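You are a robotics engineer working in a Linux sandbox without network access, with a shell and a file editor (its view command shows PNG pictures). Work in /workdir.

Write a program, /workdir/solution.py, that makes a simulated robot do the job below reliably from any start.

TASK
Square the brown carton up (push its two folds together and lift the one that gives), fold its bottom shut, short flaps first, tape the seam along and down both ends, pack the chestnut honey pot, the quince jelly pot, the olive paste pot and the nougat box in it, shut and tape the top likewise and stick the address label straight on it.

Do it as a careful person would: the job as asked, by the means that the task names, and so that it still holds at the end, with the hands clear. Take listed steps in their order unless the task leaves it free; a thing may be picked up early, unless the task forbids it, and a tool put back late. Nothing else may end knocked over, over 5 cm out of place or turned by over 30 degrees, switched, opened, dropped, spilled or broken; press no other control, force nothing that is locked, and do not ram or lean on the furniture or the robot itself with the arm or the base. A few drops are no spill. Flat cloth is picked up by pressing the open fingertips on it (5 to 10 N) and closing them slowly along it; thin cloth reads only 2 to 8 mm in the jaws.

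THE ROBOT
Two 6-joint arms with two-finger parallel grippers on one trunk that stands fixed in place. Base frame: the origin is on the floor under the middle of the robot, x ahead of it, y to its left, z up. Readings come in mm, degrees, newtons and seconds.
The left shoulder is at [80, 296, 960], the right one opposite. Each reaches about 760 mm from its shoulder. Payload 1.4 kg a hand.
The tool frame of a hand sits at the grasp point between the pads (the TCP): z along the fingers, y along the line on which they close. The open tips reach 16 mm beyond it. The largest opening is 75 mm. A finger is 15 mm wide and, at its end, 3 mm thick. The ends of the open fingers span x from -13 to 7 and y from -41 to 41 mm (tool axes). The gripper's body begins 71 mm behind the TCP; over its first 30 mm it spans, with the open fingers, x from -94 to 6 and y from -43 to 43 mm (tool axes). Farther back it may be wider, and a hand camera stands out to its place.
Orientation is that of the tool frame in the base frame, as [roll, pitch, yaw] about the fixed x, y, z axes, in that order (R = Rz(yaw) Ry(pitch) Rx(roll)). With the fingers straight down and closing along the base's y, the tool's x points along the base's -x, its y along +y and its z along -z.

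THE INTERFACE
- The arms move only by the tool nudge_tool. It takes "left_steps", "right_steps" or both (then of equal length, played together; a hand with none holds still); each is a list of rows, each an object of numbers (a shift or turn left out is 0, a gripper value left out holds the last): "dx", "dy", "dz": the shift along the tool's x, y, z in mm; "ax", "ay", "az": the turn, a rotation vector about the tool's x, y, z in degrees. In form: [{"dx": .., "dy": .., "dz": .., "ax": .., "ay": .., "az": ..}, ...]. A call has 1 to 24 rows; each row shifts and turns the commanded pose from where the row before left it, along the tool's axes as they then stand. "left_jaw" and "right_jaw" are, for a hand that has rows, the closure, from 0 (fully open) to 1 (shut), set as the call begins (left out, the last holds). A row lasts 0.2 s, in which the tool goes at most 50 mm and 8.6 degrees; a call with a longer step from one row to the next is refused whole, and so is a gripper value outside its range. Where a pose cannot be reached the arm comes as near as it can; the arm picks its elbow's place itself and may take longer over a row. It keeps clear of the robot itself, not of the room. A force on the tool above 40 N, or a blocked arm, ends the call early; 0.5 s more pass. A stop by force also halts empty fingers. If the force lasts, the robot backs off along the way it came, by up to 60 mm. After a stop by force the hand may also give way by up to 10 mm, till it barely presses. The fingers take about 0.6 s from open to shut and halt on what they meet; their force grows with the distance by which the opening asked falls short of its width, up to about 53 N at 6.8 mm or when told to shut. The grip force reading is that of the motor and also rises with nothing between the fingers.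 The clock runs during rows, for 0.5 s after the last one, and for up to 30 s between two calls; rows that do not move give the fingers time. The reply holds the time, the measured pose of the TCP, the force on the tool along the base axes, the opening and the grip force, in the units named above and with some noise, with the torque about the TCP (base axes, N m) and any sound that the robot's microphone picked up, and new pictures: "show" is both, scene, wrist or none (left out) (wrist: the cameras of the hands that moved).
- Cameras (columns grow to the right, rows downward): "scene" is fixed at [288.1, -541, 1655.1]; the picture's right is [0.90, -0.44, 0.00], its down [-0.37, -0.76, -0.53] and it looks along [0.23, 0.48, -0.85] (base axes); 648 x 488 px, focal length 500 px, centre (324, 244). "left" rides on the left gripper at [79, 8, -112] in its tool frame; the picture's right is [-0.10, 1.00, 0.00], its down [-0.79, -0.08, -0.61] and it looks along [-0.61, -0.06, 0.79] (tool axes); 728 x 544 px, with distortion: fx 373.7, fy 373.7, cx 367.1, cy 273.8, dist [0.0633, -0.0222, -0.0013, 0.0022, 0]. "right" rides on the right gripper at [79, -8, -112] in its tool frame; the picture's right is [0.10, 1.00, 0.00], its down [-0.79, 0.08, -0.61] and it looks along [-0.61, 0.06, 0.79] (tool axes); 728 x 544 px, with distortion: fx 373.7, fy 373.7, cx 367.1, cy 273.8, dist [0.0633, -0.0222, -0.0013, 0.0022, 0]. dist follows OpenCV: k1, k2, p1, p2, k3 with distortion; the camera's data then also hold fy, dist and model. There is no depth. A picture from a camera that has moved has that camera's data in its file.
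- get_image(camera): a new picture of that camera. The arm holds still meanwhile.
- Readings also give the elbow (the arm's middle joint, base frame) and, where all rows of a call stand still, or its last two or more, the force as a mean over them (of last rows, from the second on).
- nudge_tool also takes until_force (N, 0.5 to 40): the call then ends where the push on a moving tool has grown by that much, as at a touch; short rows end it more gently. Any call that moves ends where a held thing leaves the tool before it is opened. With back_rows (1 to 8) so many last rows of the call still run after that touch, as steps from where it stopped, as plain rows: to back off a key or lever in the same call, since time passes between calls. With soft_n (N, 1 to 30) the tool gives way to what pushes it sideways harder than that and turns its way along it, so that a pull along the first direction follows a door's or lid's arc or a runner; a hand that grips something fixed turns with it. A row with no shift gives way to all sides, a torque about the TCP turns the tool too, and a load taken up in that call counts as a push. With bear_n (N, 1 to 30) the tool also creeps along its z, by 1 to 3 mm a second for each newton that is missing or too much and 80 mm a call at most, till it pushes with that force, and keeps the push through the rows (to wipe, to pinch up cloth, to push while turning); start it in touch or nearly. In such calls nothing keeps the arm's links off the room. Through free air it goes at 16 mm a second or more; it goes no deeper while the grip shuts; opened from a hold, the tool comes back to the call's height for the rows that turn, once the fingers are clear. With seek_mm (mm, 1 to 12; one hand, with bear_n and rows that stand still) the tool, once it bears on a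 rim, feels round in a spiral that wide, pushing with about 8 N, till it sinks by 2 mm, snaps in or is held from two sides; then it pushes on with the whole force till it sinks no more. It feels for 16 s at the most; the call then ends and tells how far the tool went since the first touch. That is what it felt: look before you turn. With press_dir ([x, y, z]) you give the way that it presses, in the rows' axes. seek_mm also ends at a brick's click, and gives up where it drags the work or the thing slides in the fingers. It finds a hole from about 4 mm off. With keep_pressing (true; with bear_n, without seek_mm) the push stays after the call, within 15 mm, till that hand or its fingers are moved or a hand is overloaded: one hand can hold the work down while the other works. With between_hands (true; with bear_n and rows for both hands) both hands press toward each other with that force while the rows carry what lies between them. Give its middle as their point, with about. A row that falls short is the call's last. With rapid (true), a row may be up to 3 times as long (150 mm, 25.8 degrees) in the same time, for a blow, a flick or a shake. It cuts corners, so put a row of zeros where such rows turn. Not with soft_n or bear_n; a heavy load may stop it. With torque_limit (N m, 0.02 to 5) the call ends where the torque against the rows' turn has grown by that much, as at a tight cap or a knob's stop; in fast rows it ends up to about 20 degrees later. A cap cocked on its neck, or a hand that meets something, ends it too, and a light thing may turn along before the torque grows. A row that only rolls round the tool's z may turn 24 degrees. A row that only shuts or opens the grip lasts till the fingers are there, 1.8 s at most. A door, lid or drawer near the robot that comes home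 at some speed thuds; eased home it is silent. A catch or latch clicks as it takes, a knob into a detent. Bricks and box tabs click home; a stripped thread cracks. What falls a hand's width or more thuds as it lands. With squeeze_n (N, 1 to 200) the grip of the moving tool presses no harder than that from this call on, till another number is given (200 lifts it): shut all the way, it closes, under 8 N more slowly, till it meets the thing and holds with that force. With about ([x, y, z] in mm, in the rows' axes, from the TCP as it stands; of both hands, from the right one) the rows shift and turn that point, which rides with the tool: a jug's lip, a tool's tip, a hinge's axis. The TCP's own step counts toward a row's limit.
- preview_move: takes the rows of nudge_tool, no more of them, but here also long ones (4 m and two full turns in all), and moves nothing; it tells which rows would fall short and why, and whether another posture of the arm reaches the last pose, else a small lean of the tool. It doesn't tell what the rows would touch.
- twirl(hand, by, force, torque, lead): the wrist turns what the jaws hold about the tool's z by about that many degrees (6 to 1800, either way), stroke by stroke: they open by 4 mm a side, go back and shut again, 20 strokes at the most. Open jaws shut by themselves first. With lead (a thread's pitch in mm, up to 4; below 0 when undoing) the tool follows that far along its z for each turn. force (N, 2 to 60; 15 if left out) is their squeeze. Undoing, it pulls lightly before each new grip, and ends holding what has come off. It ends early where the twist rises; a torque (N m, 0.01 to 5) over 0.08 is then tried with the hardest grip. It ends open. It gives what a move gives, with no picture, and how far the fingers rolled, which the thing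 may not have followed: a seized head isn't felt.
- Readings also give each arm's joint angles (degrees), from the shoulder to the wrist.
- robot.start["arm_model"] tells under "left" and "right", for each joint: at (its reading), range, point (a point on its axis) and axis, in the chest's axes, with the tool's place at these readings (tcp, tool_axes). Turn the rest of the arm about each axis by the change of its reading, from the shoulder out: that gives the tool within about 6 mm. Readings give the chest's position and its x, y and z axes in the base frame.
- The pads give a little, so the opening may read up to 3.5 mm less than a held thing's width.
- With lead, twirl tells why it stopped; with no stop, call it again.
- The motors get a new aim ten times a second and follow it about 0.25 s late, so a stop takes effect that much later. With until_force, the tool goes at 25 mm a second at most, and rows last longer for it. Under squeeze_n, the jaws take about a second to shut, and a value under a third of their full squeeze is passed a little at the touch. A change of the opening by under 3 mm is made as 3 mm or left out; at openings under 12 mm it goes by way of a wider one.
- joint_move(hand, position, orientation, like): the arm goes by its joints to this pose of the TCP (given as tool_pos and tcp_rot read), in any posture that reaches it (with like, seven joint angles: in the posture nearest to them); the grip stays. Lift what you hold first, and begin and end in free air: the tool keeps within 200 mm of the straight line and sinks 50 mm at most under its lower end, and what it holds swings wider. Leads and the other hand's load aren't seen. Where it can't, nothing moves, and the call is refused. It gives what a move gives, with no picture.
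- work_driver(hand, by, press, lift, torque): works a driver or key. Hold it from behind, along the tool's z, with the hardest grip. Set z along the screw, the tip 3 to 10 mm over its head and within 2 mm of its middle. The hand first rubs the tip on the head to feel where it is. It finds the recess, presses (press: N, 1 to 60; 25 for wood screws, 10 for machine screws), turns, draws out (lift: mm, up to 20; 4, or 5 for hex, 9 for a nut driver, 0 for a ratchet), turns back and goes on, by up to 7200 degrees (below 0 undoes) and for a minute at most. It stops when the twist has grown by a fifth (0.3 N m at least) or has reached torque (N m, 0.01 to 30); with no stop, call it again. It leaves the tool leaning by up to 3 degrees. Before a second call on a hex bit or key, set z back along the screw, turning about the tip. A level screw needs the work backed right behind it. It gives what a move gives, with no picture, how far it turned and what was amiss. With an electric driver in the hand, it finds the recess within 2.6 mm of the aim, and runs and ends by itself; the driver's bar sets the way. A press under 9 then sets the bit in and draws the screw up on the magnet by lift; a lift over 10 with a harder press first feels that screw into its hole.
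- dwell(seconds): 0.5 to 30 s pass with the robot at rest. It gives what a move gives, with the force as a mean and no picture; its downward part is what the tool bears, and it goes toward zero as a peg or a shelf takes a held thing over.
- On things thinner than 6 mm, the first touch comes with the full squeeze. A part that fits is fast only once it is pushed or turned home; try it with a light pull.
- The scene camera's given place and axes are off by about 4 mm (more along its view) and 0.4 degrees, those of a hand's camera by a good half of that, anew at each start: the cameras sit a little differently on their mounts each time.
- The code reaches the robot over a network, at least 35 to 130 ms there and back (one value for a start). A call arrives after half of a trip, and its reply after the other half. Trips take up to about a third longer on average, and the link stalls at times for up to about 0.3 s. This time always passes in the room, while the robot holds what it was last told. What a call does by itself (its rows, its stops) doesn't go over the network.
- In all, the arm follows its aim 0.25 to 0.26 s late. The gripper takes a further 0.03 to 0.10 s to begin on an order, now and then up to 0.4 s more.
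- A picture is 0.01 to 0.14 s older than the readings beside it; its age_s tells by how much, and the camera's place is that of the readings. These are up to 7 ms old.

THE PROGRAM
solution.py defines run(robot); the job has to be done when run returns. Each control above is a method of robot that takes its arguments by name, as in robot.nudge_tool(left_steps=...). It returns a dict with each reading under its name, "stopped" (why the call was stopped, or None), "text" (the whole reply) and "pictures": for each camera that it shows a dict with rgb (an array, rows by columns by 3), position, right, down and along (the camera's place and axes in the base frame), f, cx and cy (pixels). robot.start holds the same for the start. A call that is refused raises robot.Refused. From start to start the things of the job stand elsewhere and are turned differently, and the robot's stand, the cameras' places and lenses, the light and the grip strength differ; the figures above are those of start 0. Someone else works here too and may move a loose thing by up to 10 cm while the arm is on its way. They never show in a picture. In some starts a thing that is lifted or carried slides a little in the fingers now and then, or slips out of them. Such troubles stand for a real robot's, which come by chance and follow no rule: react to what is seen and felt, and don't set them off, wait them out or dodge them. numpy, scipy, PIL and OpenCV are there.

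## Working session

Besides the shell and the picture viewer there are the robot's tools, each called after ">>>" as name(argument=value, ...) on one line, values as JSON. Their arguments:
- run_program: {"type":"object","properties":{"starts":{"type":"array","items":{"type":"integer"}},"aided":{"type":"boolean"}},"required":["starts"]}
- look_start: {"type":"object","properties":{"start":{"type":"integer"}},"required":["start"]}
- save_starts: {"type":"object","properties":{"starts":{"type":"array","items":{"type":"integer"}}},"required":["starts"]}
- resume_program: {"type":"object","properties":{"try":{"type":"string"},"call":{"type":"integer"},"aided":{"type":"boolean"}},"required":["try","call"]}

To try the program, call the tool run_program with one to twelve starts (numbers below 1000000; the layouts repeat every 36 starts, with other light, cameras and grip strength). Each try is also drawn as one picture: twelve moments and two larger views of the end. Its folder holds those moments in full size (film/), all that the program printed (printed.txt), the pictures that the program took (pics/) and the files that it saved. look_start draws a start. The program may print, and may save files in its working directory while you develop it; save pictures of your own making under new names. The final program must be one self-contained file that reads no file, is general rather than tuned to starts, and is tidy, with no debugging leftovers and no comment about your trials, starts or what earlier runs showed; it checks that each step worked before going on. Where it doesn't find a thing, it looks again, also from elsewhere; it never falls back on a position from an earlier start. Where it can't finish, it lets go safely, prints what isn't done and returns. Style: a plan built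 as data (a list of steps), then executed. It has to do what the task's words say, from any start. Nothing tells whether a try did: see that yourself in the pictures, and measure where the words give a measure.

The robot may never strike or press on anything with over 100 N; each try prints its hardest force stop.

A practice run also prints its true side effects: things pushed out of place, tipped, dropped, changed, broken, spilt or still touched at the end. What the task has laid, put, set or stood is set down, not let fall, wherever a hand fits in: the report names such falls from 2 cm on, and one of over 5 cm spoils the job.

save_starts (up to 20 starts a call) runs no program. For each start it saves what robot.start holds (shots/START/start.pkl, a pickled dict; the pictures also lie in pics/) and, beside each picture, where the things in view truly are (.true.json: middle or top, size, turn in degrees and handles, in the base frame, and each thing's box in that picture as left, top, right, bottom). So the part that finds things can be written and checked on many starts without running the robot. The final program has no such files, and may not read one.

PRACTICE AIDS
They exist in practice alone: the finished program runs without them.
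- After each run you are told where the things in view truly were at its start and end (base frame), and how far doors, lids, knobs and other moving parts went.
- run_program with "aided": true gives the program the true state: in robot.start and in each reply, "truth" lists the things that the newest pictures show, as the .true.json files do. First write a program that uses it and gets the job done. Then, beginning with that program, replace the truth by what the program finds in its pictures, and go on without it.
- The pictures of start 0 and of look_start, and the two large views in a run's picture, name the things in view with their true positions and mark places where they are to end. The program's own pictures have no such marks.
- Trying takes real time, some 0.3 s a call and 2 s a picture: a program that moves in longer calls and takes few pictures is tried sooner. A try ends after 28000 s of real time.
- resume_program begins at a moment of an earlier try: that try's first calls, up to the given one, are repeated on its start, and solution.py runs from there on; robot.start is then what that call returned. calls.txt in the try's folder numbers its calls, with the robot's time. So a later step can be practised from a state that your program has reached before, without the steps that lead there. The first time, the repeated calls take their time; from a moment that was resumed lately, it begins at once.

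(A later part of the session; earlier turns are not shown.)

```bash
cd /workdir; cat src/a_geom.py src/c_rig.py
```

```text
"""Square up, shut, tape, pack and label a carton with two arms. Lengths in mm, angles in degrees."""
import cv2
import numpy as np
from scipy.ndimage import map_coordinates
from scipy.optimize import least_squares
from scipy.spatial.transform import Rotation

LEFT, RIGHT = 'left', 'right'
HANDS = (LEFT, RIGHT)
SIDE = {LEFT: -1.0, RIGHT: 1.0}
X, Y, Z = np.eye(3)
DOWN = np.diag([-1.0, 1.0, -1.0])
TABLE = 720.0


class Trouble(Exception):
    """A step could not be done."""


# ---------------------------------------------------------------- geometry

def vec(*values):
    return np.array(values, float)


def norm(v):
    return np.linalg.norm(v, axis=-1)


def unit(v):
    return np.asarray(v, float) / norm(v)[..., None]


def sin(angle):
    return np.sin(np.radians(angle))


def cos(angle):
    return np.cos(np.radians(angle))


def atan2(y, x):
    return np.degrees(np.arctan2(y, x))


def wrap(angle, period=360.0):
    return (angle + period / 2) % period - period / 2


def turn(rotvec):
    return Rotation.from_rotvec(np.array(rotvec, float), degrees=True).as_matrix()


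def turn_of(matrix):
    return Rotation.from_matrix(matrix).as_rotvec(degrees=True)


def spin(axis, angle):
    """Rotation(s) about the x, y or z axis (0, 1, 2)."""
    i, j = (axis + 1) % 3, (axis + 2) % 3
    matrix = np.zeros(np.shape(angle) + (3, 3))
    matrix[..., axis, axis] = 1
    matrix[..., i, i] = matrix[..., j, j] = cos(angle)
    matrix[..., j, i] = sin(angle)
    matrix[..., i, j] = -sin(angle)
    return matrix


def axes(z, x=None, y=None):
    """The rotation with this z axis, and its x (or y) axis as near as can be to the given one."""
    z = unit(z)
    y = unit(np.cross(z, x)) if y is None else unit(np.cross(z, np.cross(y, z)))
    return np.stack([np.cross(y, z), y, z], -1)


def pose(position=(0, 0, 0), rotation=np.eye(3)):
    position = np.asarray(position, float)
    matrix = np.zeros(np.broadcast_shapes(position.shape[:-1], rotation.shape[:-2]) + (4, 4))
    matrix[..., :3, :3], matrix[..., :3, 3], matrix[..., 3, 3] = rotation, position, 1
    return matrix


def inverse(frame):
    return np.linalg.inv(frame)


def place(frame, points):
    """Points of a frame in the coordinates that the frame is given in."""
    return np.asarray(points, float) @ frame[:3, :3].T + frame[:3, 3]


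def shifted(frame, by):
    return pose(by) @ frame


def turned(frame, rotvec, about):
    return pose(about) @ pose(rotation=turn(rotvec)) @ pose(-np.asarray(about, float)) @ frame


def flat_pose(x, y, yaw, z=TABLE):
    return pose((x, y, z), spin(2, yaw))


def yaw_of(direction):
    return atan2(direction[1], direction[0])


def nudged(frame, change):
    """A frame shifted by change[:3] and turned on the spot by change[3:]."""
    return pose(frame[:3, 3] + change[:3], turn(change[3:]) @ frame[:3, :3])


def change_between(a, b):
    return np.r_[b[:3, 3] - a[:3, 3], turn_of(b[:3, :3] @ a[:3, :3].T)]


def between(a, b, step=12.0, twist=4.0):
    """Poses along the straight way from a (left out) to b."""
    change = change_between(a, b)
    count = max(1, int(np.ceil(max(norm(change[:3]) / step, norm(change[3:]) / twist) - 1e-6)))
    return [nudged(a, change * k / count) for k in range(1, count + 1)]


CORNERS = np.array([[a, b, c] for a in (-1, 1) for b in (-1, 1) for c in (-1, 1)], float)
EDGES = np.array([(i, j) for i in range(8) for j in range(i) if i ^ j in (1, 2, 4)])


class Box:
    """A block, given by the frame at its middle and its size."""

    def __init__(self, frame, size):
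        self.frame, self.half = frame, np.asarray(size, float) / 2

    def moved(self, frame):
        return Box(frame @ self.frame, 2 * self.half)

    def corners(self):
        return place(self.frame, CORNERS * self.half)

    def balls(self, radius):
        """Balls (x, y, z, radius) on a grid that fills the block."""
        inner = np.maximum(self.half - 0.6 * radius, 0)
        grid = np.meshgrid(*[np.linspace(-h, h, int(np.ceil(h / radius / 1.1)) + 1) for h in inner])
        middles = place(self.frame, np.reshape(grid, (3, -1)).T)
        return np.c_[middles, np.full(len(middles), radius)]

    def distance(self, points):
        out = np.abs((points - self.frame[..., None, :3, 3]) @ self.frame[..., :3, :3]) - self.half
        return norm(np.maximum(out, 0)) + np.minimum(out.max(-1), 0)


def in_turn(states):
    """Blocks that have a frame for each moment, from a list of blocks for each moment."""
    return [Box(np.array([box.frame for box in same]), 2 * same[0].half) for same in zip(*states)]


def block(x, y, z, frame=np.eye(4)):
    """The block that spans these ranges in a frame."""
    spans = np.array([x, y, z], float)
    return Box(frame @ pose(spans.mean(1)), np.abs(spans[:, 1] - spans[:, 0]))


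# ---------------------------------------------------------------- the arms

LIMITS = np.array([[-148, 173], [-88, 118], [2, 175], [-88, 88], [2, 178], [-118, 118]], float)
UPPER_ARM, FOREARM, WRIST_DROP = 264.0, vec(245, 0, 60), 74.0
WRIST_TO_TOOL = vec(44, 0, 166.4)
TIP, TIP_HALF = vec(0, 0, 14), vec(7.5, 1.5, 2)
TRUNK = [block((-80, 160), (-432, 432), (818, 873)), block((-90, 0), (-45, 45), (0, 1700))]


def shoulder_axis(hand):
    return vec(60, -300 * SIDE[hand], 960)


def chain(hand, q):
    """Tool frame, and the places along the arm from the shoulder to the wrist's motor."""
    q, side = np.asarray(q, float), SIDE[hand]
    base = spin(2, side * q[..., 0])
    shoulder = shoulder_axis(hand) + base @ (20 * X)
    elbow = shoulder + base @ spin(1, q[..., 1]) @ (UPPER_ARM * Z)
    forearm = base @ spin(1, q[..., 1] + q[..., 2] - 90)
    knee, joint = elbow + forearm @ (FOREARM * Z), elbow + forearm @ FOREARM
    wrist = base @ spin(1, q[..., 1] + q[..., 2] + q[..., 3] - 180)
    middle = joint - wrist @ (WRIST_DROP * Z)
    tool = wrist @ spin(0, side * (90 - q[..., 4])) @ DOWN @ spin(2, side * q[..., 5])
    motor = middle + wrist @ (58 * X)
    return pose(middle + tool @ WRIST_TO_TOOL, tool), (shoulder, elbow, knee, joint, middle, motor)


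def forward(hand, q):
    return chain(hand, q)[0]


def solve(hand, frame):
    """Joint angles for tool frame(s), and the least room in degrees that a joint has left."""
    side, tool = SIDE[hand], frame[..., :3, :3]
    middle = frame[..., :3, 3] - tool @ WRIST_TO_TOOL - shoulder_axis(hand)
    heading = atan2(middle[..., 1], middle[..., 0])
    local = spin(2, -heading) @ tool
    lean = -np.degrees(np.arcsin(np.clip(local[..., 1, 2], -1, 1)))
    pitch = wrap(atan2(local[..., 0, 2], local[..., 2, 2]) - 135) + 135
    rest = DOWN @ spin(0, lean) @ spin(1, 180 - pitch) @ local
    ahead = norm(middle[..., :2]) - 20 - WRIST_DROP * sin(pitch)
    up = middle[..., 2] - WRIST_DROP * cos(pitch)
    span, fore = np.hypot(ahead, up), norm(FOREARM)
    bend = (span ** 2 - UPPER_ARM ** 2 - fore ** 2) / (2 * UPPER_ARM * fore)
    elbow = np.degrees(np.arccos(np.clip(bend, -1, 1)))
    upper = atan2(ahead, up) - atan2(fore * sin(elbow), UPPER_ARM + fore * cos(elbow))
    elbow = elbow + atan2(FOREARM[2], FOREARM[0])
    q = np.stack([side * heading, upper, elbow, pitch - upper - elbow, 90 + side * lean,
                  side * atan2(rest[..., 1, 0], rest[..., 0, 0])], -1)
    room = np.minimum(q - LIMITS[:, 0], LIMITS[:, 1] - q).min(-1)
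    return q, np.minimum(room, (0.975 - bend) * 200)


def sag(q):
    """How far play and give let the links hang below what the motors read."""
    forearm, wrist = q[..., 1] + q[..., 2] - 90, q[..., 1:4].sum(-1) - 180
    fourth = -sin(wrist) * (1.03 + 0.6 * sin(q[..., 4]))
    third = fourth + 5.04 * cos(forearm) + 1.5 * sin(forearm)
    torques = np.stack([0 * third, third + 8.29 * sin(q[..., 1]), third, fourth, 0.6 * cos(wrist) * cos(q[..., 4]),
                        0 * third], -1)
    return torques * vec(0, .04, .04, .15, .42, 0) + np.tanh(torques / vec(1, 1, 1, .3, .3, 1)) * vec(0, .27, .1, .18, .15, 0)


def by_tip(point, rotation, tip=TIP):
    """The tool frame that has the fingertips, or another of its points, at this place."""
    return pose(point - (rotation @ np.asarray(tip, float)[..., None])[..., 0], rotation)


def touching(point, normal, rotation, width=0.0):
    """The tool frame whose fingertips just touch a face at this point; the normal points out of the face."""
    stand_off = np.abs((normal[..., None, :] @ rotation)[..., 0, :]) @ (TIP_HALF + width / 2 * Y)
    return by_tip(point + normal * stand_off[..., None], rotation)


def finger_balls(width):
    """Balls (x, y, z, radius) in the tool frame that cover the fingers."""
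    shape = [(4, 1, 12, 4.5), (-4, 1, 12, 4.5), (-2, 2, 0, 8), (-7, 4, -15, 9), (-9, 7, -33, 12), (-27, 5, -33, 9),
             (-10, 12, -55, 14), (-35, 12, -54, 14), (-60, 12, -58, 12), (-81, 12, -63, 11)]
    return np.array([(x, s * (y + width / 2), z, r) for x, y, z, r in shape for s in (-1, 1)])


def body_balls(hand):
    y = -8 * SIDE[hand]
    return np.array([(x, side, -83, 13) for x in (-82, -57, -31, -6) for side in (-32, 0, 32)]
                    + [(-44, 0, z, 30) for z in (-112, -138, -166)] + [(-80, 0, -105, 16), (88, y, -121, 17)]
                    + [(x, y, -126, 8) for x in (0, 18, 36, 54, 70)])


def arm_balls(hand, q, on_tool):
    """Middles (..., n, 3) and radii of balls over the arm's links and over what rides on the tool."""
    tool, (shoulder, elbow, knee, joint, middle, motor) = chain(hand, q)
    links = ([shoulder + (elbow - shoulder) * k for k in (0.5, 0.75, 1)]
             + [knee + (joint - knee) * k for k in (0.15, 0.4, 0.6, 0.8, 1)] + [(joint + middle) / 2, motor])
    riding = on_tool[:, :3] @ np.swapaxes(tool[..., :3, :3], -1, -2) + tool[..., None, :3, 3]
    radii = np.r_[[38, 38, 48, 44, 36, 36, 36, 40, 34, 33], on_tool[:, 3]]
    return np.concatenate([np.stack(links, -2), riding], -2), radii


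# ---------------------------------------------------------------- the robot

ARM_SPREAD = vec(.7, .7, .7, 2, 2, 2.5, 8, 5, 4, .3, .3, 2.5, 2, 3.5, .25, .25, .25)
SCENE_SPREAD = vec(3, 3, 4, .3, .3, .3)
MAY_TOUCH = np.repeat([24, 24, 14, 8, 3, 3, 0, 0, 0, 0], 2)


class Arm:
    """What is known of one arm. Its errors: joint zeros, shift and tilt of its base, shift and turn of its camera."""

    def __init__(self, hand, start):
        self.hand, self.load = hand, np.zeros((0, 4))
        self.note(start)
        self.aim = self.read
        self.given_mount = inverse(self.read) @ camera_frame(start['pictures'][hand])
        self.calibrate(np.zeros(len(ARM_SPREAD)))

    def unpack(self, errors):
        shoulder = shoulder_axis(self.hand)
        base = pose(shoulder + errors[6:9], turn([errors[9], errors[10] - 0.85, 0])) @ pose(-shoulder)
        return errors[:6], base, nudged(self.given_mount, errors[11:])

    def calibrate(self, errors):
        self.errors = errors
        self.offset, self.base, self.mount = self.unpack(errors)

    def note(self, reply):
        rotation = Rotation.from_euler('xyz', reply[self.hand + '_tcp_rot'], degrees=True).as_matrix()
        self.read = pose(reply[self.hand + '_tool_pos'], rotation)
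        self.width, self.force = reply[self.hand + '_width'], np.array(reply[self.hand + '_wrist_force'])

    def angles(self, read):
        """True joint angles at a tool frame as the robot reads it."""
        q = solve(self.hand, read)[0] + self.offset
        return q + sag(q)

    def reading(self, q):
        return forward(self.hand, q - sag(q - sag(q)) - self.offset)

    def forward(self, q):
        return self.base @ forward(self.hand, q)

    def camera(self, q_read, errors):
        offset, base, mount = self.unpack(errors)
        return base @ forward(self.hand, q_read + offset + sag(q_read + offset)) @ mount

    @property
    def q(self):
        return self.angles(self.read)

    @property
    def q_goal(self):
        return self.angles(self.aim)

    @property
    def tool(self):
        return self.forward(self.q)

    @property
    def goal(self):
        return self.forward(self.q_goal)

    @property
    def lag(self):
        return self.goal[:3, 3] - self.tool[:3, 3]

    def balls(self, q=None, width=None):
        riding = [body_balls(self.hand), self.load, finger_balls(self.width if width is None else width)]
        middles, radii = arm_balls(self.hand, self.q if q is None else q, np.vstack(riding))
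        return place(self.base, middles), radii

    def reach(self, frames):
        """True joint angles for tool frames, and the room that the joints have left."""
        q, room = solve(self.hand, inverse(self.base) @ frames)
        return q, np.minimum(room, np.minimum(q - self.offset - LIMITS[:, 0], LIMITS[:, 1] - q + self.offset).min(-1))


def row_between(a, b):
    step = inverse(a) @ b
    numbers = np.r_[step[:3, 3], turn_of(step[:3, :3])]
    return {key: round(float(n), 4) for key, n in zip(('dx', 'dy', 'dz', 'ax', 'ay', 'az'), numbers)}


class Rig:
    """Moves the arms, takes pictures and keeps the blocks that stand for the things around."""

    def __init__(self, robot):
        self.robot, self.random = robot, np.random.default_rng(0)
        self.arms = {hand: Arm(hand, robot.start) for hand in HANDS}
        self.casts = {name: colour_cast(picture['rgb']) for name, picture in robot.start['pictures'].items()}
        self.scene_error = np.zeros(6)
        self.things = {}

    def __getitem__(self, hand):
        return self.arms[hand]

    # ---- seeing

    def picture(self, camera):
        view = View(camera, self.robot.get_image(camera=camera)['pictures'][camera], self.casts[camera])
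        if camera in HANDS:
            arm = self[camera]
            view.q = solve(camera, view.read @ inverse(arm.given_mount))[0]
            view.hidden |= view.outline(own_hand_parts(arm.width), arm.mount, grow=8)
        view.frame = self.camera_pose(view)
        for hand in HANDS:
            if hand != camera:
                view.hide_balls(*self[hand].balls())
        view.hidden |= view.outline([box.corners() for box in TRUNK[:1]], grow=2) * (view.frame[0, 3] < 400)
        return view

    def camera_pose(self, view, errors=None):
        """A camera's true frame, given the errors of the left arm, the right arm and the scene camera."""
        errors = np.r_[self[LEFT].errors, self[RIGHT].errors, self.scene_error] if errors is None else errors
        if view.q is None:
            return nudged(view.read, errors[-6:])
        return self[view.camera].camera(view.q, errors[:-6].reshape(2, -1)[HANDS.index(view.camera)])

    # ---- keeping clear

    def clearance(self, hand, q, skip=(), width=None, work=None, other=None):
        """Least distance from an arm at q (..., 6) to the things, the table, the trunk and the other arm.

        work: blocks that the fingertips may touch; then they may touch the table too.
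        """
        middles, radii = self[hand].balls(q, width)
        gap = middles[..., 2] - TABLE
        if work is not None:
            for box in work:
                gap = np.minimum(gap, box.distance(middles))
            gap[..., -len(MAY_TOUCH):] += MAY_TOUCH
        for name, boxes in [('trunk', TRUNK), *self.things.items()]:
            if name not in skip:
                for box in boxes:
                    gap = np.minimum(gap, box.distance(middles))
        if 'other' not in skip:
            theirs, their_radii = self[LEFT if hand == RIGHT else RIGHT].balls(other)
            square = ((middles ** 2).sum(-1)[..., None] + (theirs ** 2).sum(-1)[..., None, :]
                      - 2 * middles @ np.swapaxes(theirs, -1, -2))
            gap = np.minimum(gap, (np.sqrt(np.maximum(square, 0)) - their_radii).min(-1) - 8)
        own = norm(middles[..., 10:, None, :] - middles[..., None, :3, :]) - radii[:3]
        base = norm(middles[..., 10:, :] - shoulder_axis(hand) + 20 * Z) - 70
        gap[..., 10:] = np.minimum(gap[..., 10:], np.minimum(own.min(-1), base))
        load = slice(-len(MAY_TOUCH) - len(self[hand].load), -len(MAY_TOUCH))
        forearm = norm(middles[..., load, None, :] - middles[..., None, 3:10, :]) - radii[3:10]
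        gap[..., load] = np.minimum(gap[..., load], forearm.min(-1))
        return (gap - radii).min(-1)

    def choose(self, hand, ways, cost, skip=(), width=None, work=None, margin=15.0, other=None):
        """Of many ways (n, k, 4, 4) to do a thing, the cheapest that the hand can follow in the clear: its index."""
        q, room = self[hand].reach(ways)
        room = room.min(1)
        cost = cost + 3 * np.maximum(14 - room, 0) + 0.5 * np.maximum(np.abs(q[..., 4] - 90).max(1) - 50, 0)
        order = np.argsort(cost)
        order = order[(room[order] > 3) & (np.abs(np.diff(q[order], axis=1)).max((1, 2), initial=0) < 100)][:1500]
        best, least = None, np.inf
        for part in np.array_split(order, len(order) // 30 + 1):
            if not len(part) or cost[part[0]] > least:
                break
            gap = self.clearance(hand, q[part], skip, width, work, other).min(1)
            total = np.where(gap < 0, np.inf, cost[part] + 3 * np.maximum(margin - gap, 0))
            if total.min() < least:
                best, least = part[total.argmin()], total.min()
                self.chosen = vec(room[best], gap[total.argmin()], least)
        if best is None:
            raise Trouble(f'the {hand} hand has no room at {ways[0, 0, :3, 3].round()}')
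        return best

    def joint_line(self, hand, a, b, step, twist):
        """Joint angles along the line from a (left out) to b, so close that each is one row's way."""
        frames = forward(hand, np.linspace(a, b, 9))
        shift = norm(np.diff(frames[:, :3, 3], axis=0)).max()
        angle = norm(turn_of(np.swapaxes(frames[:-1, :3, :3], 1, 2) @ frames[1:, :3, :3])).max()
        return np.linspace(a, b, max(1, int(np.ceil(8 * max(shift / step, angle / twist)))) + 1)[1:]

    def route(self, hand, goal, margin=22.0, skip=(), tries=250):
        """Joint angles of waypoints on a clear way to the goal; None if no way is found."""
        arm = self[hand]
        ends = np.array([arm.q_goal, goal])
        tight = np.minimum(self.clearance(hand, ends, skip) - 2, margin)

        def clear(a, b):
            line = self.joint_line(hand, a, b, 15, 5)
            away = np.abs(line[:, None] - ends).max(-1)
            need = np.minimum(margin, (tight + np.maximum(away - 2, 0) * 0.8).min(-1))
            return (self.clearance(hand, line, skip) >= need).all()

        def shortcut(points):
            kept = [0]
            while kept[-1] < len(points) - 1:
                kept.append(next(k for k in range(len(points) - 1, kept[-1], -1)
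                                 if k == kept[-1] + 1 or clear(points[kept[-1]], points[k])))
            return [points[k] for k in kept[1:]]
        if clear(*ends):
            return [goal]
        trees = [[[end]] for end in ends]
        for attempt in range(tries):
            side = attempt % 2
            branch = trees[side][self.random.integers(len(trees[side])) if attempt > 7 else 0]
            tool = arm.forward(branch[-1])
            back = self.random.uniform(20, 130) * unit(Z * self.random.uniform(0, 2) - tool[:3, 2]
                                                       + self.random.normal(0, 0.6, 3) * (attempt > 1))
            point, room = arm.reach(shifted(tool, back))
            if room < 2 or attempt % 6 > 3:
                point = branch[-1] + self.random.uniform(0, 0.5) * (HOME - branch[-1]) + self.random.normal(0, 9, 6)
                point = np.clip(point, LIMITS[:, 0] + 8, LIMITS[:, 1] - 8)
            if clear(branch[-1], point):
                trees[side].append(branch + [point])
                for far in sorted(trees[1 - side], key=lambda b: norm(b[-1] - point))[:3]:
                    if clear(point, far[-1]):
                        halves = (trees[0][-1], far) if side == 0 else (far, trees[1][-1])
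                        return shortcut(halves[0] + halves[1][::-1])
        return None

    # ---- moving

    def play(self, rows, jaws=None, hold=0, **options):
        """Runs the arms through true joint angles, a row each. Returns why they stopped, or None."""
        count = max(len(line) for line in rows.values()) + hold
        aims = {}
        for hand, line in rows.items():
            frames = [self[hand].aim] + [self[hand].reading(q) for q in line]
            aims[hand] = frames + frames[-1:] * (count + 1 - len(frames))
        for first in range(0, count, 24):
            arguments = dict(options)
            for hand, frames in aims.items():
                part = frames[first:first + 25]
                arguments[hand + '_steps'] = [row_between(a, b) for a, b in zip(part, part[1:])]
                if jaws and hand in jaws:
                    arguments[hand + '_jaw'] = float(np.clip(1 - jaws[hand] / 75, 0, 1))
            reply = self.robot.nudge_tool(**arguments)
            for arm in self.arms.values():
                arm.note(reply)
            self.reply = reply
            for hand, frames in aims.items():
                self[hand].aim = self[hand].read if reply['stopped'] else frames[min(first + 24, count)]
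            if reply['stopped']:
                return reply['stopped']
        return None

    def move(self, ways, step=20.0, twist=6.0, **options):
        """Moves hands in straight lines through tool frames, side by side; each hand has as many."""
        ways = {hand: [self[hand].goal] + list(np.reshape(way, (-1, 4, 4))) for hand, way in ways.items()}
        frames = {hand: [] for hand in ways}
        for k in range(1, len(next(iter(ways.values())))):
            count = max(len(between(way[k - 1], way[k], step, twist)) for way in ways.values())
            for hand, way in ways.items():
                change = change_between(way[k - 1], way[k])
                frames[hand] += [nudged(way[k - 1], change * n / count) for n in range(1, count + 1)]
        rows = {}
        for hand in ways:
            rows[hand], room = self[hand].reach(np.array(frames[hand]))
            if room.min() < 0:
                raise Trouble(f'the {hand} hand does not reach {frames[hand][room.argmin()][:3, 3].round()}')
        return self.play(rows, **options)

    def shift(self, hand, by, **options):
        return self.move({hand: shifted(self[hand].goal, by)}, **options)

    def grip(self, hand, width, hold=3, **options):
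        return self.play({hand: []}, jaws={hand: width}, hold=hold, **options)

    def travel(self, hand, target, step=36.0, twist=8.0, margin=22.0, skip=(), **options):
        """Takes a hand to a tool frame or to joint angles, around what is in the way."""
        arm = self[hand]
        goal, room = (target, 0) if np.ndim(target) == 1 else arm.reach(target)
        if room < 0:
            raise Trouble(f'the {hand} hand does not reach {target[:3, 3].round()}')
        for _ in range(3):
            points = self.route(hand, goal, margin, skip) or self.route(hand, goal, margin / 3, skip, 500)
            if points is None:
                raise Trouble(f'no clear way for the {hand} hand')
            points = [arm.q_goal] + points
            line = np.vstack([self.joint_line(hand, a, b, step, twist) for a, b in zip(points, points[1:])])
            if not self.play({hand: line}, **options):
                return
        raise Trouble(f'the {hand} hand is held up on its way')

    def settle(self, targets, within=1.5):
        """Takes out what is left between where the hands are and where they should be."""
        for _ in range(2):
            errors = {hand: change_between(self[hand].tool, target) for hand, target in targets.items()}
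            if all(norm(e[:3]) < within and norm(e[3:]) < within / 2 for e in errors.values()):
                break
            limit = vec(8, 8, 8, 2.5, 2.5, 2.5)
            self.move({hand: nudged(self[hand].goal, np.clip(0.8 * e, -limit, limit)) for hand, e in errors.items()})

    def touch(self, ways, farthest, step=2.5):
        """Moves hands on along directions, in steps, until they no longer follow. Tells which ones touched."""
        went, touched = {hand: [self[hand].tool[:3, 3] @ way] for hand, way in ways.items()}, []
        for _ in range(int(farthest / step) + 1):
            going = [hand for hand in ways if hand not in touched]
            if going and self.move({hand: shifted(self[hand].goal, ways[hand] * step) for hand in going}):
                return list(ways)
            for hand in going:
                went[hand].append(self[hand].tool[:3, 3] @ ways[hand])
                if len(went[hand]) > 2 and went[hand][-1] - went[hand][-3] < 0.7 * step and self[hand].lag @ ways[hand] > 5:
                    touched.append(hand)
        return touched

    def look(self, hand, target, direction=-Z, distance=350.0, roll=None, pixel=(367, 150), margin=30.0, firm=1.0):
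        """A picture of the target from a clear place, as near as can be to the given line of sight."""
        arm, count = self[hand], 2500
        sight = unit(unit(direction) + self.random.normal(0, 1, (count, 3)) * self.random.uniform(0, 0.5, (count, 1)))
        far = distance * self.random.uniform(0.8, 1.3, count)
        own_sight = arm.mount[:3, :3] @ vec((pixel[0] - 367) / 374, (pixel[1] - 274) / 374, 1)
        rotation = axes(sight, self.random.normal(0, 1, (count, 3))) @ axes(own_sight, X).T
        q, room = arm.reach(pose(target - sight * far[:, None] - rotation @ arm.mount[:3, 3], rotation))
        cost = firm * np.degrees(np.arccos(np.clip(sight @ unit(direction), -1, 1))) + 40 * np.abs(np.log(far / distance))
        cost += 0.04 * np.abs(q - arm.q).sum(1) if roll is None else 0.3 * np.abs(q[:, 5] - roll)
        order = [k for k in np.argsort(cost) if room[k] > 6 and 25 < q[k, 4] < 155][:150]
        free = [k for k, gap in zip(order, self.clearance(hand, q[order])) if gap > margin] if order else []
        for k in free[:4]:
            if self.route(hand, q[k], tries=60) is not None:
                self.travel(hand, q[k], hold=2)
                return self.picture(hand)
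        return None

    def tour(self, hand, target, count):
        """Pictures of the target from postures that differ as much as can be."""
        arm, views = self[hand], []
        q = self.random.uniform([-60, -30, 20, -70, 35, -110], [100, 90, 165, 80, 145, 110], (120000, 6))
        camera = arm.forward(q) @ arm.mount
        seen = np.einsum('nij,ni->nj', camera[:, :3, :3], target - camera[:, :3, 3])
        across, down = (seen[:, :2] / np.maximum(seen[:, 2:], 1)).T
        steep = camera[:, 2, 3] - target[2] > 0.6 * norm(seen)
        q = q[steep & (seen[:, 2] > 220) & (norm(seen) < 520) & (np.abs(across) < 0.3) & (np.abs(down + 0.27) < 0.15)]
        q = q[self.clearance(hand, q) > 28]
        picked = list(q[:1])
        while 0 < len(picked) < min(count, len(q)):
            picked.append(q[norm((q[:, None] - picked) * vec(1, 1.3, 1.3, 1, .8, .5)).min(1).argmax()])
        while picked:
            goal = picked.pop(int(norm(picked - arm.q).argmin()))
            if self.route(hand, goal, tries=60) is not None:
                self.travel(hand, goal, hold=2)
                views.append(self.picture(hand))
        return views

    def park(self, hand, **options):
        self.travel(hand, HOME, **options)


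HOME = vec(-25, -15, 110, 72, 90, 0)
```

```bash
cd /workdir; cat src/b_vision.py src/d_carton.py src/e_job.py
```

```text
# ---------------------------------------------------------------- pictures

TABLE_TINT = vec(-0.23, -0.25)


def ramp(values, zero, one):
    return np.clip((values - zero) / (one - zero), 0, 1)


def log_colours(rgb):
    """Per pixel: log(red / green), log(blue / green), log(green)."""
    level = np.log(cv2.GaussianBlur(rgb.astype(np.float32), (0, 0), 0.8) + 4)
    return np.dstack([level[..., 0] - level[..., 1], level[..., 2] - level[..., 1], level[..., 1]])


def colour_cast(rgb):
    """A camera's colour cast and brightness, taken from the green table."""
    colours = log_colours(rgb)
    green = (colours[..., 0] < -0.05) & (colours[..., 1] < -0.1) & (colours[..., 2] > 3.8)
    if green.mean() < 0.01:
        return vec(0, 0, 4.8)
    return np.median(colours[green], 0) - np.r_[TABLE_TINT, 0]


COLOURS = {
    'table': lambda r, b, v: ramp(r, -0.04, -0.14) * ramp(b, 0, -0.1) * ramp(v, -1.3, -0.9),
    'card': lambda r, b, v: (np.minimum(ramp(r, -0.2, 0.17), ramp(b, -0.1, -0.32)) * ramp(r, 0.5, 0.36)
                             * ramp(b, -0.85, -0.62) * ramp(v, -2.0, -1.3)),
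    'red': lambda r, b, v: ramp(r, 0.1, 0.8) * ramp(b, -0.9, -0.55),
    'tape': lambda r, b, v: ramp(b, -0.45, -0.95) * ramp(r, 0.0, 0.25),
    'yellow': lambda r, b, v: np.minimum(ramp(r, -0.2, 0.1), ramp(b, -0.3, -0.55)),
    'white': lambda r, b, v: ramp(np.hypot(r, b), 0.3, 0.1) * ramp(v, -0.1, 0.4),
    'blue': lambda r, b, v: ramp(b - r, 0.15, 0.6),
    'dark': lambda r, b, v: ramp(v, -0.35, -0.8) * ramp(b, -0.25, -0.05) * ramp(b - r, 0.6, 0.4),
}


def camera_frame(picture):
    axes_given = np.array([picture['right'], picture['down'], picture['along']], float).T
    return pose(picture['position'], Rotation.from_matrix(axes_given).as_matrix())


def own_hand_parts(width):
    """Convex parts of the gripper in the tool frame."""
    fingers = [[(x, s * (width / 2 + y), z) for x, y, z in
                [(-13, 0, 14), (7, 0, 14), (-13, 4, 14), (7, 4, 14), (5, 0, -68), (5, 28, -68), (5, 28, -55),
                 (-92, 0, -68), (-92, 28, -68), (-92, 0, -55), (-92, 28, -55)]] for s in (-1, 1)]
    return [np.array(finger, float) for finger in fingers] + [block((-94, 8), (-46, 46), (-112, -61)).corners()]


class View:
    """A picture free of distortion, with the camera's frame and the pixels that tell nothing."""

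    def __init__(self, camera, picture, cast):
        self.camera, self.read = camera, camera_frame(picture)
        self.frame, self.q = self.read, None
        self.focal, self.centre = vec(picture['f'], picture.get('fy', picture['f'])), vec(picture['cx'], picture['cy'])
        self.rgb = np.ascontiguousarray(picture['rgb'])
        self.hidden = np.zeros(self.rgb.shape[:2], np.uint8)
        if 'dist' in picture:
            lens = np.array([[self.focal[0], 0, self.centre[0]], [0, self.focal[1], self.centre[1]], [0, 0, 1]])
            self.rgb = cv2.undistort(self.rgb, lens, np.array(picture['dist'], float))
            inside = cv2.undistort(255 - self.hidden, lens, np.array(picture['dist'], float))
            self.hidden = cv2.dilate((inside < 250).astype(np.uint8), np.ones((5, 5)))
        self.colours = log_colours(self.rgb) - cast.astype(np.float32)
        self.likeness = {}

    def like(self, colour):
        if colour not in self.likeness:
            self.likeness[colour] = COLOURS[colour](*np.moveaxis(self.colours, 2, 0)).astype(np.float32)
        return self.likeness[colour]

    def local(self, points, frame=None):
        frame = self.frame if frame is None else frame
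        return (np.asarray(points, float) - frame[:3, 3]) @ frame[:3, :3]

    def project(self, points, frame=None):
        local = self.local(points, frame)
        return local[..., :2] / np.maximum(local[..., 2:], 8) * self.focal + self.centre

    def ray(self, pixels):
        flat = (np.asarray(pixels, float) - self.centre) / self.focal
        return unit(np.concatenate([flat, np.ones(flat.shape[:-1] + (1,))], -1) @ self.frame[:3, :3].T)

    def on_level(self, pixels, z):
        ray = self.ray(pixels)
        return self.frame[:3, 3] + ray * (z - self.frame[2, 3]) / ray[..., 2:]

    def outline(self, parts, frame=None, grow=0):
        mask = np.zeros_like(self.hidden)
        for part in parts:
            if self.local(part, frame)[:, 2].max() > 8:
                hull = cv2.convexHull(np.clip(self.project(part, frame) * 8, -2e5, 2e5).astype(np.int32))
                cv2.fillConvexPoly(mask, hull, 1, shift=3)
        return cv2.dilate(mask, np.ones((2 * grow + 1,) * 2)) if grow else mask

    def hide_balls(self, middles, radii):
        for pixel, depth, radius in zip(self.project(middles), self.local(middles)[:, 2], radii):
            if depth > radius + 20 and np.abs(pixel).max() < 3000:
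                cv2.circle(self.hidden, tuple(int(p) for p in pixel), int((radius + 5) * self.focal[0] / depth), 1, -1)

    def at(self, image, pixels, outside=0.0, order=1):
        return map_coordinates(image, [pixels[..., 1], pixels[..., 0]], order=order, cval=outside)

    def sees(self, points):
        return (self.at(self.hidden, self.project(points), 1, 0) == 0) & (self.local(points)[..., 2] > 20)

    def sample(self, colour, points):
        """How much of the colour shows at these points; 0 where they can't be seen."""
        return self.at(self.like(colour), self.project(points)) * self.sees(points)


def rim_samples(view, frame, parts, hidden, gap):
    """Points along the outline of convex parts: (corner, corner, share), their pixels and outward normals."""
    corners, pairs, first = view.project(np.vstack(parts), frame), [], 0
    ahead = view.local(np.vstack(parts), frame)[:, 2] > 15
    for part in parts:
        hull = first + cv2.convexHull(corners[first:first + len(part)].astype(np.float32), returnPoints=False).ravel()
        if ahead[hull].all() and len(hull) > 2:
            pairs += list(zip(hull, np.roll(hull, -1)))
        first += len(part)
    pairs = np.array(pairs, int).reshape(-1, 2)
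    counts = np.clip(norm(corners[pairs[:, 1]] - corners[pairs[:, 0]]) / gap + 0.7, 0, 40).astype(int)
    a, b = np.repeat(pairs, counts, 0).T
    share = np.concatenate([(np.arange(n) + 0.5) / n for n in counts if n] or [[]])[:, None]
    points = np.vstack(parts)
    pixels = view.project(points[a] * (1 - share) + points[b] * share, frame)
    along = unit(corners[b] - corners[a])
    normals = np.c_[along[:, 1], -along[:, 0]]
    covered = view.outline(parts, frame)
    free = view.at(hidden, pixels, 1, 0) == 0
    for out in (1.6, 5):
        free &= view.at(covered, pixels + out * normals, 1, 0) == 0
    return a[free], b[free], share[free], pixels[free], normals[free]


def find_steps(view, image, hidden, pixels, normals, reach, width=3):
    """Where the image drops most along each normal: distance in pixels, and size of the drop."""
    steps = np.arange(-reach - width, reach + width + 1)
    lines = pixels[:, None] + steps[None, :, None] * normals[:, None]
    values, blind = view.at(image, lines), view.at(hidden, lines, 1, 0)
    count = 2 * reach + 1
    drop = sum(values[:, width - k:][:, :count] - values[:, width + k:][:, :count] for k in range(1, width + 1)) / width
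    drop[(blind[:, :count] + blind[:, 2 * width:]) > 0] = 0
    best = np.clip((drop * (1 - 0.3 * (steps[width:-width] / reach) ** 2)).argmax(1), 1, count - 2)
    before, peak, after = (drop[np.arange(len(best)), best + k] for k in (-1, 0, 1))
    return best - reach + np.clip(0.5 * (before - after) / np.minimum(before - 2 * peak + after, -1e-6), -1, 1), peak


class Fit:
    """Fits the outlines of a model to pictures.

    shape(values) gives {colour: convex parts}. Each camera may also lie a little off its frame. With
    sway, the cameras' frames depend on further unknowns: sway(view, extra) gives the frame.
    """

    def __init__(self, shape, guess, spread, views, reach=24, screens=(), sway=None, extra_spread=(), gap=12):
        self.shape, self.views, self.gap = shape, views, gap
        self.sway = sway or (lambda view, extra: view.frame)
        self.own, self.shared = len(guess), len(guess) + len(extra_spread)
        slack = [vec(.8, .8, .8, .12, .12, .12) if sway else vec(2.5, 2.5, 2.5, .5, .5, .5) for _ in views]
        self.prior = np.r_[guess, np.zeros(len(extra_spread) + 6 * len(views))]
        self.spread = np.concatenate([spread, extra_spread] + slack)
        self.all = self.prior.copy()
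        self.hidden = [view.hidden | view.outline(screens, grow=2) for view in views]
        for radius in [r for r in (48, 36, 24, 24, 16, 16, 10, 10, 6, 4, 4) if r <= reach]:
            self.improve(radius)
        self.values, self.extra = self.all[:self.own], self.all[self.own:self.shared]

    def frame(self, index, values=None):
        values = self.all if values is None else values
        return nudged(self.sway(self.views[index], values[self.own:self.shared]), values[self.shared + 6 * index:][:6])

    def improve(self, radius):
        tiny, unit_steps = 1e-3, np.eye(len(self.all))
        shapes = [self.shape(self.all[:self.own] + tiny * step[:self.own]) for step in unit_steps[:self.own]]
        shape, slopes, misses, looked = self.shape(self.all[:self.own]), [], [], 0
        for index, view in enumerate(self.views):
            frame = self.frame(index)
            others = [*range(self.own, self.shared), *range(self.shared + 6 * index, self.shared + 6 * index + 6)]
            frames = [self.frame(index, self.all + tiny * unit_steps[k]) for k in others]
            for colour, parts in shape.items():
                a, b, share, pixels, normals = rim_samples(view, frame, parts, self.hidden[index], self.gap)
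                miss, drop = find_steps(view, view.like(colour), self.hidden[index], pixels, normals, radius)
                good, looked = drop > 0.3, looked + len(a)

                def across(model, camera):
                    points = np.vstack(model[colour])
                    moved = view.project(points[a] * (1 - share) + points[b] * share, camera) - pixels
                    return (moved * normals).sum(1)[good] / tiny
                slope = np.zeros((good.sum(), len(self.all)))
                slope[:, :self.own] = np.transpose([across(model, frame) for model in shapes])
                slope[:, others] = np.transpose([across(shape, camera) for camera in frames])
                slopes.append(slope)
                misses.append(miss[good])
        slope, miss, scale = np.vstack(slopes), np.concatenate(misses), max(radius / 4, 0.9)
        change, stiffness = np.zeros(len(self.all)), self.spread ** -2.0
        for soften in (3, 1.5, 1, 1):
            weight = 1 / (1 + ((miss - slope @ change) / (scale * soften)) ** 2) / (2 * scale) ** 2
            system = slope.T @ (slope * weight[:, None]) + np.diag(stiffness)
            change = np.linalg.solve(system, slope.T @ (weight * miss) + stiffness * (self.prior - self.all))
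        self.all = self.all + change
        self.matched = int((np.abs(miss - slope @ change) < 2).sum())
        self.quality = self.matched / max(looked, 1)
        self.system, self.doubt = system, np.sqrt(np.diag(np.linalg.inv(system)))[:self.own]


# ---------------------------------------------------------------- the carton

LENGTH, WIDTH, CARD, FLAP = 220.0, 160.0, 3.5, 81.0
HINGE = (50.5, 47.0, 50.5, 47.0)
FRONT, LEFT_END, BACK, RIGHT_END = range(4)
BOTTOM, TOP = 0, 1
FLAT = 2.0


class Carton:
    """Own axes: x to its left end, y from front wall to back wall, z to its top, from the tube's middle.

    spot: x, y and yaw on the table. Lying on its front wall, its top points the way of the yaw, and from
    there it is tipped about its long axis: by 90 it stands on its head, by 270 upright. opened is the
    angle between front wall and left end. flaps[BOTTOM or TOP][wall] is 90 when shut.
    """

    def __init__(self, spot, opened=FLAT, tipped=0.0, flaps=np.zeros((2, 4)), lift=0.0):
        self.spot, self.opened, self.tipped, self.lift = np.array(spot, float), opened, tipped, lift
        self.flaps = np.array(flaps, float)
        end = HINGE[FRONT] + (FLAP if sin(tipped) > 0 else CARD / 2)
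        height = abs(cos(tipped)) * (CARD + sin(opened) * WIDTH / 2) + abs(sin(tipped)) * end
        self.frame = (flat_pose(*spot, TABLE + height + lift) @ pose(rotation=spin(1, tipped) @ axes(X, Y))
                      @ pose(-cos(opened) * WIDTH / 2 * X))
        self.ahead, self.left = spin(2, spot[2]).T[:2]

    def changed(self, **changes):
        return Carton(**{key: getattr(self, key) for key in ('spot', 'opened', 'tipped', 'flaps', 'lift')} | changes)

    def opened_to(self, angle, keep):
        """The carton at another angle, with one wall left where it is."""
        was, spot = self.boxes()[keep].frame, self.spot.copy()
        spot[2] += wrap(yaw_of(was[:3, 0]) - yaw_of(self.changed(opened=angle).boxes()[keep].frame[:3, 0]))
        spot[:2] += (was - self.changed(opened=angle, spot=spot).boxes()[keep].frame)[:2, 3]
        return self.changed(opened=angle, spot=spot)

    def folded(self, end, angles):
        """The carton with the flaps of some walls at other angles."""
        flaps = self.flaps.copy()
        flaps[end, list(angles)] = list(angles.values())
        return self.changed(flaps=flaps)

    def on_flap(self, end, wall, out, along=0.0):
        """A point on a flap's outer face, so far out from its hinge and along it from the middle; and the normal."""
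        frame, outer = self.boxes()[4 + 4 * end + wall].frame, -1 if end == TOP else 1
        return place(frame, [along, outer * CARD / 2, out - FLAP / 2]), outer * frame[:3, 1]

    def wall_toward(self, direction):
        folds = self.folds()
        return int(np.argmax(unit(np.cross(np.roll(folds, -1, 0) - folds, Z)) @ self.frame[:3, :3].T @ direction))

    def folds(self):
        side = vec(-cos(self.opened), sin(self.opened), 0) * WIDTH
        front = np.array([-X, X]) * LENGTH / 2
        return np.vstack([front, front[::-1] + side]) - side / 2

    def boxes(self):
        """Four walls, four bottom flaps, four top flaps."""
        folds, walls, flaps = self.folds(), [], ([], [])
        for k in range(4):
            a, b = folds[k], folds[(k + 1) % 4]
            along = unit(b - a)
            out = np.cross(along, Z)
            middle = (a + b) / 2 + out * CARD / 2
            walls.append(Box(self.frame @ pose(middle, axes(Z, along)), (norm(b - a), CARD, 2 * HINGE[k])))
            for end, up in ((BOTTOM, -Z), (TOP, Z)):
                reach = up * cos(self.flaps[end, k]) - out * sin(self.flaps[end, k])
                frame = pose(middle + up * HINGE[k] + reach * FLAP / 2, axes(reach, along))
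                flaps[end].append(Box(self.frame @ frame, (norm(b - a) - 6, CARD, FLAP)))
        return walls + flaps[BOTTOM] + flaps[TOP]

    def balls(self, frame):
        """Balls along the tube's edges and across its walls, in the axes of a frame."""
        folds = self.folds()
        ring = np.vstack([np.linspace(a, b, 4, endpoint=False) for a, b in zip(folds, np.roll(folds, -1, 0))])
        ends = HINGE[FRONT] - 6 + FLAP * cos(self.flaps.min(1))
        middles = np.vstack([ring + z * Z for z in np.linspace(-ends[BOTTOM], ends[TOP], 5)])
        return np.c_[place(inverse(frame) @ self.frame, middles), np.full(len(middles), 14)]

    def parts(self):
        return [box.corners() for box in self.boxes()]


def table_map(views, colour, z, cell=6.0):
    """A plan of the table: above 0 where the colour shows at height z, below 0 where bare table does."""
    xs, ys = np.arange(100, 900, cell), np.arange(-800, 550, cell)
    grid = np.stack([*np.meshgrid(xs, ys, indexing='ij'), np.full((len(xs), len(ys)), z)], -1)
    score = sum(view.sample(colour, grid) - view.sample('table', grid) for view in views)
    return grid, (score / np.maximum(sum(view.sees(grid).astype(int) for view in views), 1)).astype(np.float32)


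def best_rectangle(grid, score, size, rim, yaws):
    """x, y, yaw and score of the rectangle that is fullest inside and emptiest around."""
    cell = grid[1, 0, 0] - grid[0, 0, 0]
    steps = np.arange(-(count := int((norm(size) / 2 + rim) / cell) + 1), count + 1) * cell
    offsets, best = np.stack(np.meshgrid(steps, steps, indexing='ij'), -1), (0, 0, 0, -np.inf)
    for yaw in yaws:
        out = (np.abs(offsets @ spin(2, yaw)[:2, :2]) - np.asarray(size) / 2).max(-1)
        inside, around = out < 0, (out > 0) & (out < rim)
        fits = cv2.filter2D(score, -1, (inside / inside.sum() - 0.6 * around / around.sum()).astype(np.float32),
                            borderType=cv2.BORDER_CONSTANT)
        where = np.unravel_index(fits.argmax(), fits.shape)
        if fits[where] > best[3]:
            best = (*grid[where][:2], yaw, fits[where])
    return best


def flat_shape(values):
    return {'card': Carton(values).parts()}


def spot_flat_carton(views):
    """A first guess at where the flat carton lies; None if it does not show."""
    x, y, yaw, score = best_rectangle(*table_map(views, 'card', TABLE + 9), (262, 380), 30, range(-90, 90, 3))
    return vec(x - 80 * sin(yaw), y + 80 * cos(yaw), yaw) if score > 0.5 else None


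def right_way_round(spot, views):
    """The flat carton's outline is the same both ways round; the slots between its flaps are not."""
    frame, darkness = flat_pose(*spot, TABLE + 11), []
    for slot in (-50, -110):
        points = place(frame, [[[s * x, slot + y, 0] for s in (-1, 1) for x in range(62, 124, 6)]
                               for y in range(-16, 17, 2)])
        depth = 0.0
        for view in views:
            seen = view.sees(points).all(0)
            if seen.sum() > 3:
                level = view.at(view.colours[..., 2], view.project(points))[:, seen].mean(1)
                depth += (np.median(level) - level.min()) * seen.sum()
        darkness.append(depth)
    if darkness[0] >= darkness[1]:
        return spot
    return np.r_[place(frame, [0, -160, 0])[:2], wrap(spot[2] + 180)]


# ---------------------------------------------------------------- the job

class Job:
    def __init__(self, robot):
        self.rig = Rig(robot)
        self.carton = None

    def keep(self, carton):
        self.carton = carton
        self.rig.things['carton'] = carton.boxes()

    def survey(self):
        """Finds the flat carton and, from pictures of it, how far the joints are off their readings."""
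        rig = self.rig
        rig.things['unknown'] = [block((170, 1000), (-800, 600), (TABLE, TABLE + 85)),
                                 block((640, 1000), (-600, 200), (TABLE, 1050))]
        for hand in HANDS:
            self.synchronise(hand)
        views = [rig.picture(hand) for hand in HANDS]
        for hand in HANDS:
            rig.park(hand)
        views.append(rig.picture('scene'))
        spot = spot_flat_carton(views)
        for y in (-150, -350, 50):
            if spot is None:
                views += filter(None, [rig.look(RIGHT if y < 0 else LEFT, vec(430, y, TABLE), X * 0.3 - Z, 420)])
                spot = spot_flat_carton(views)
        if spot is None:
            raise Trouble('the flat carton is not to be seen')
        middle = Carton(spot).frame[:3, 3]
        for hand in HANDS:
            views += rig.tour(hand, middle, 8)
            rig.park(hand)
        spread = np.r_[ARM_SPREAD, ARM_SPREAD, SCENE_SPREAD]
        for _ in range(2):
            fit = Fit(flat_shape, spot, (30, 30, 6), views, 48, sway=rig.camera_pose, extra_spread=spread)
            for view in views:
                view.frame = rig.camera_pose(view, fit.extra)
            spot = right_way_round(fit.values, views)
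            if norm(spot - fit.values) < 1:
                break
        if fit.quality < 0.5:
            raise Trouble('what was taken for the flat carton does not have its shape')
        for hand, errors in zip(HANDS, fit.extra[:-6].reshape(2, -1)):
            rig[hand].calibrate(errors)
        rig.scene_error = fit.extra[-6:]
        self.keep(Carton(spot))
        self.views, self.fit = views, fit

    def synchronise(self, hand):
        """Makes the commanded pose known by asking for the pose where the hand is."""
        arm = self.rig[hand]
        angles = Rotation.from_matrix(arm.aim[:3, :3]).as_euler('xyz', degrees=True)
        try:
            arm.note(self.rig.robot.joint_move(hand=hand, position=arm.aim[:3, 3].tolist(), orientation=angles.tolist(),
                                               like=np.insert(solve(hand, arm.aim)[0], 2, 0).tolist()))
        except self.rig.robot.Refused:
            pass

    def measure(self, views, guess=None, shift=15.0, shear=1.0, flaps=1.0, reach=24):
        """Fits the carton to pictures; shift, shear and flaps tell how far it may be off the guess."""
        guess = guess or self.carton

        def carton(values):
            return guess.changed(spot=values[:3], opened=values[3], flaps=values[4:].reshape(2, 4))
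        spread = np.r_[shift, shift, shift / 3, shear, np.broadcast_to(flaps, (2, 4)).ravel()]
        screens = [box.corners() for name, boxes in self.rig.things.items() if name != 'carton' for box in boxes]
        self.fit = Fit(lambda values: {'card': carton(values).parts()},
                       np.r_[guess.spot, guess.opened, guess.flaps.ravel()], spread, views, reach, screens)
        self.keep(carton(self.fit.values))
        return self.fit.quality

    def pinches(self, carton, end, wall, count, depth=20.0):
        """Tool frames, in the carton's own axes, that pinch a flap at its free edge; and their slants."""
        random, flap = self.rig.random, carton.boxes()[4 + 4 * end + wall]
        along, slant = random.uniform(-1, 1, count) * (flap.half[0] - 22), random.uniform(-62, 62, count)
        rotation = spin(1, slant) @ DOWN @ spin(2, random.choice([0, 180], count))
        at = np.outer(along, X) + (FLAP / 2 - depth) * Z
        return inverse(carton.frame) @ flap.frame @ pose(at, rotation), slant, along


    def pushes(self, states, end, wall, width, count=1500, out=62.0):
        """Ways to follow a flap with two spread fingertips, beginning clear of it; and their cost."""
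        random = self.rig.random
        points, normals = map(np.array, zip(*[state.on_flap(end, wall, out) for state in states]))
        hinges = np.array([state.boxes()[wall].frame[:3, 0] for state in states])
        outward = np.cross(hinges, states[0].frame[:3, 2])
        points[0] += 22 * normals[0] + 15 * Z
        first, last = random.uniform(5, 65, count), random.uniform(-25, 55, count)
        share = np.clip([state.flaps[end, wall] / 90 for state in states], 0, 1)
        lean = (first[:, None] + np.outer(last - first, share))[..., None]
        rotation = axes(-outward * sin(lean) - Z * cos(lean), y=hinges * random.choice([-1, 1], (count, 1, 1)))
        return touching(points, normals, rotation, width), 0.3 * np.abs(first - 35) + 0.2 * np.abs(last - 20)

    def pinch(self, hand, frame):
        rig = self.rig
        before = frame @ pose(-45 * Z)
        rig.travel(hand, before, jaws={hand: 30}, margin=15)
        rig.settle({hand: before})
        rig.move({hand: frame}, step=10)
        rig.settle({hand: frame})
        rig.grip(hand, 0, hold=5, squeeze_n=30)
```

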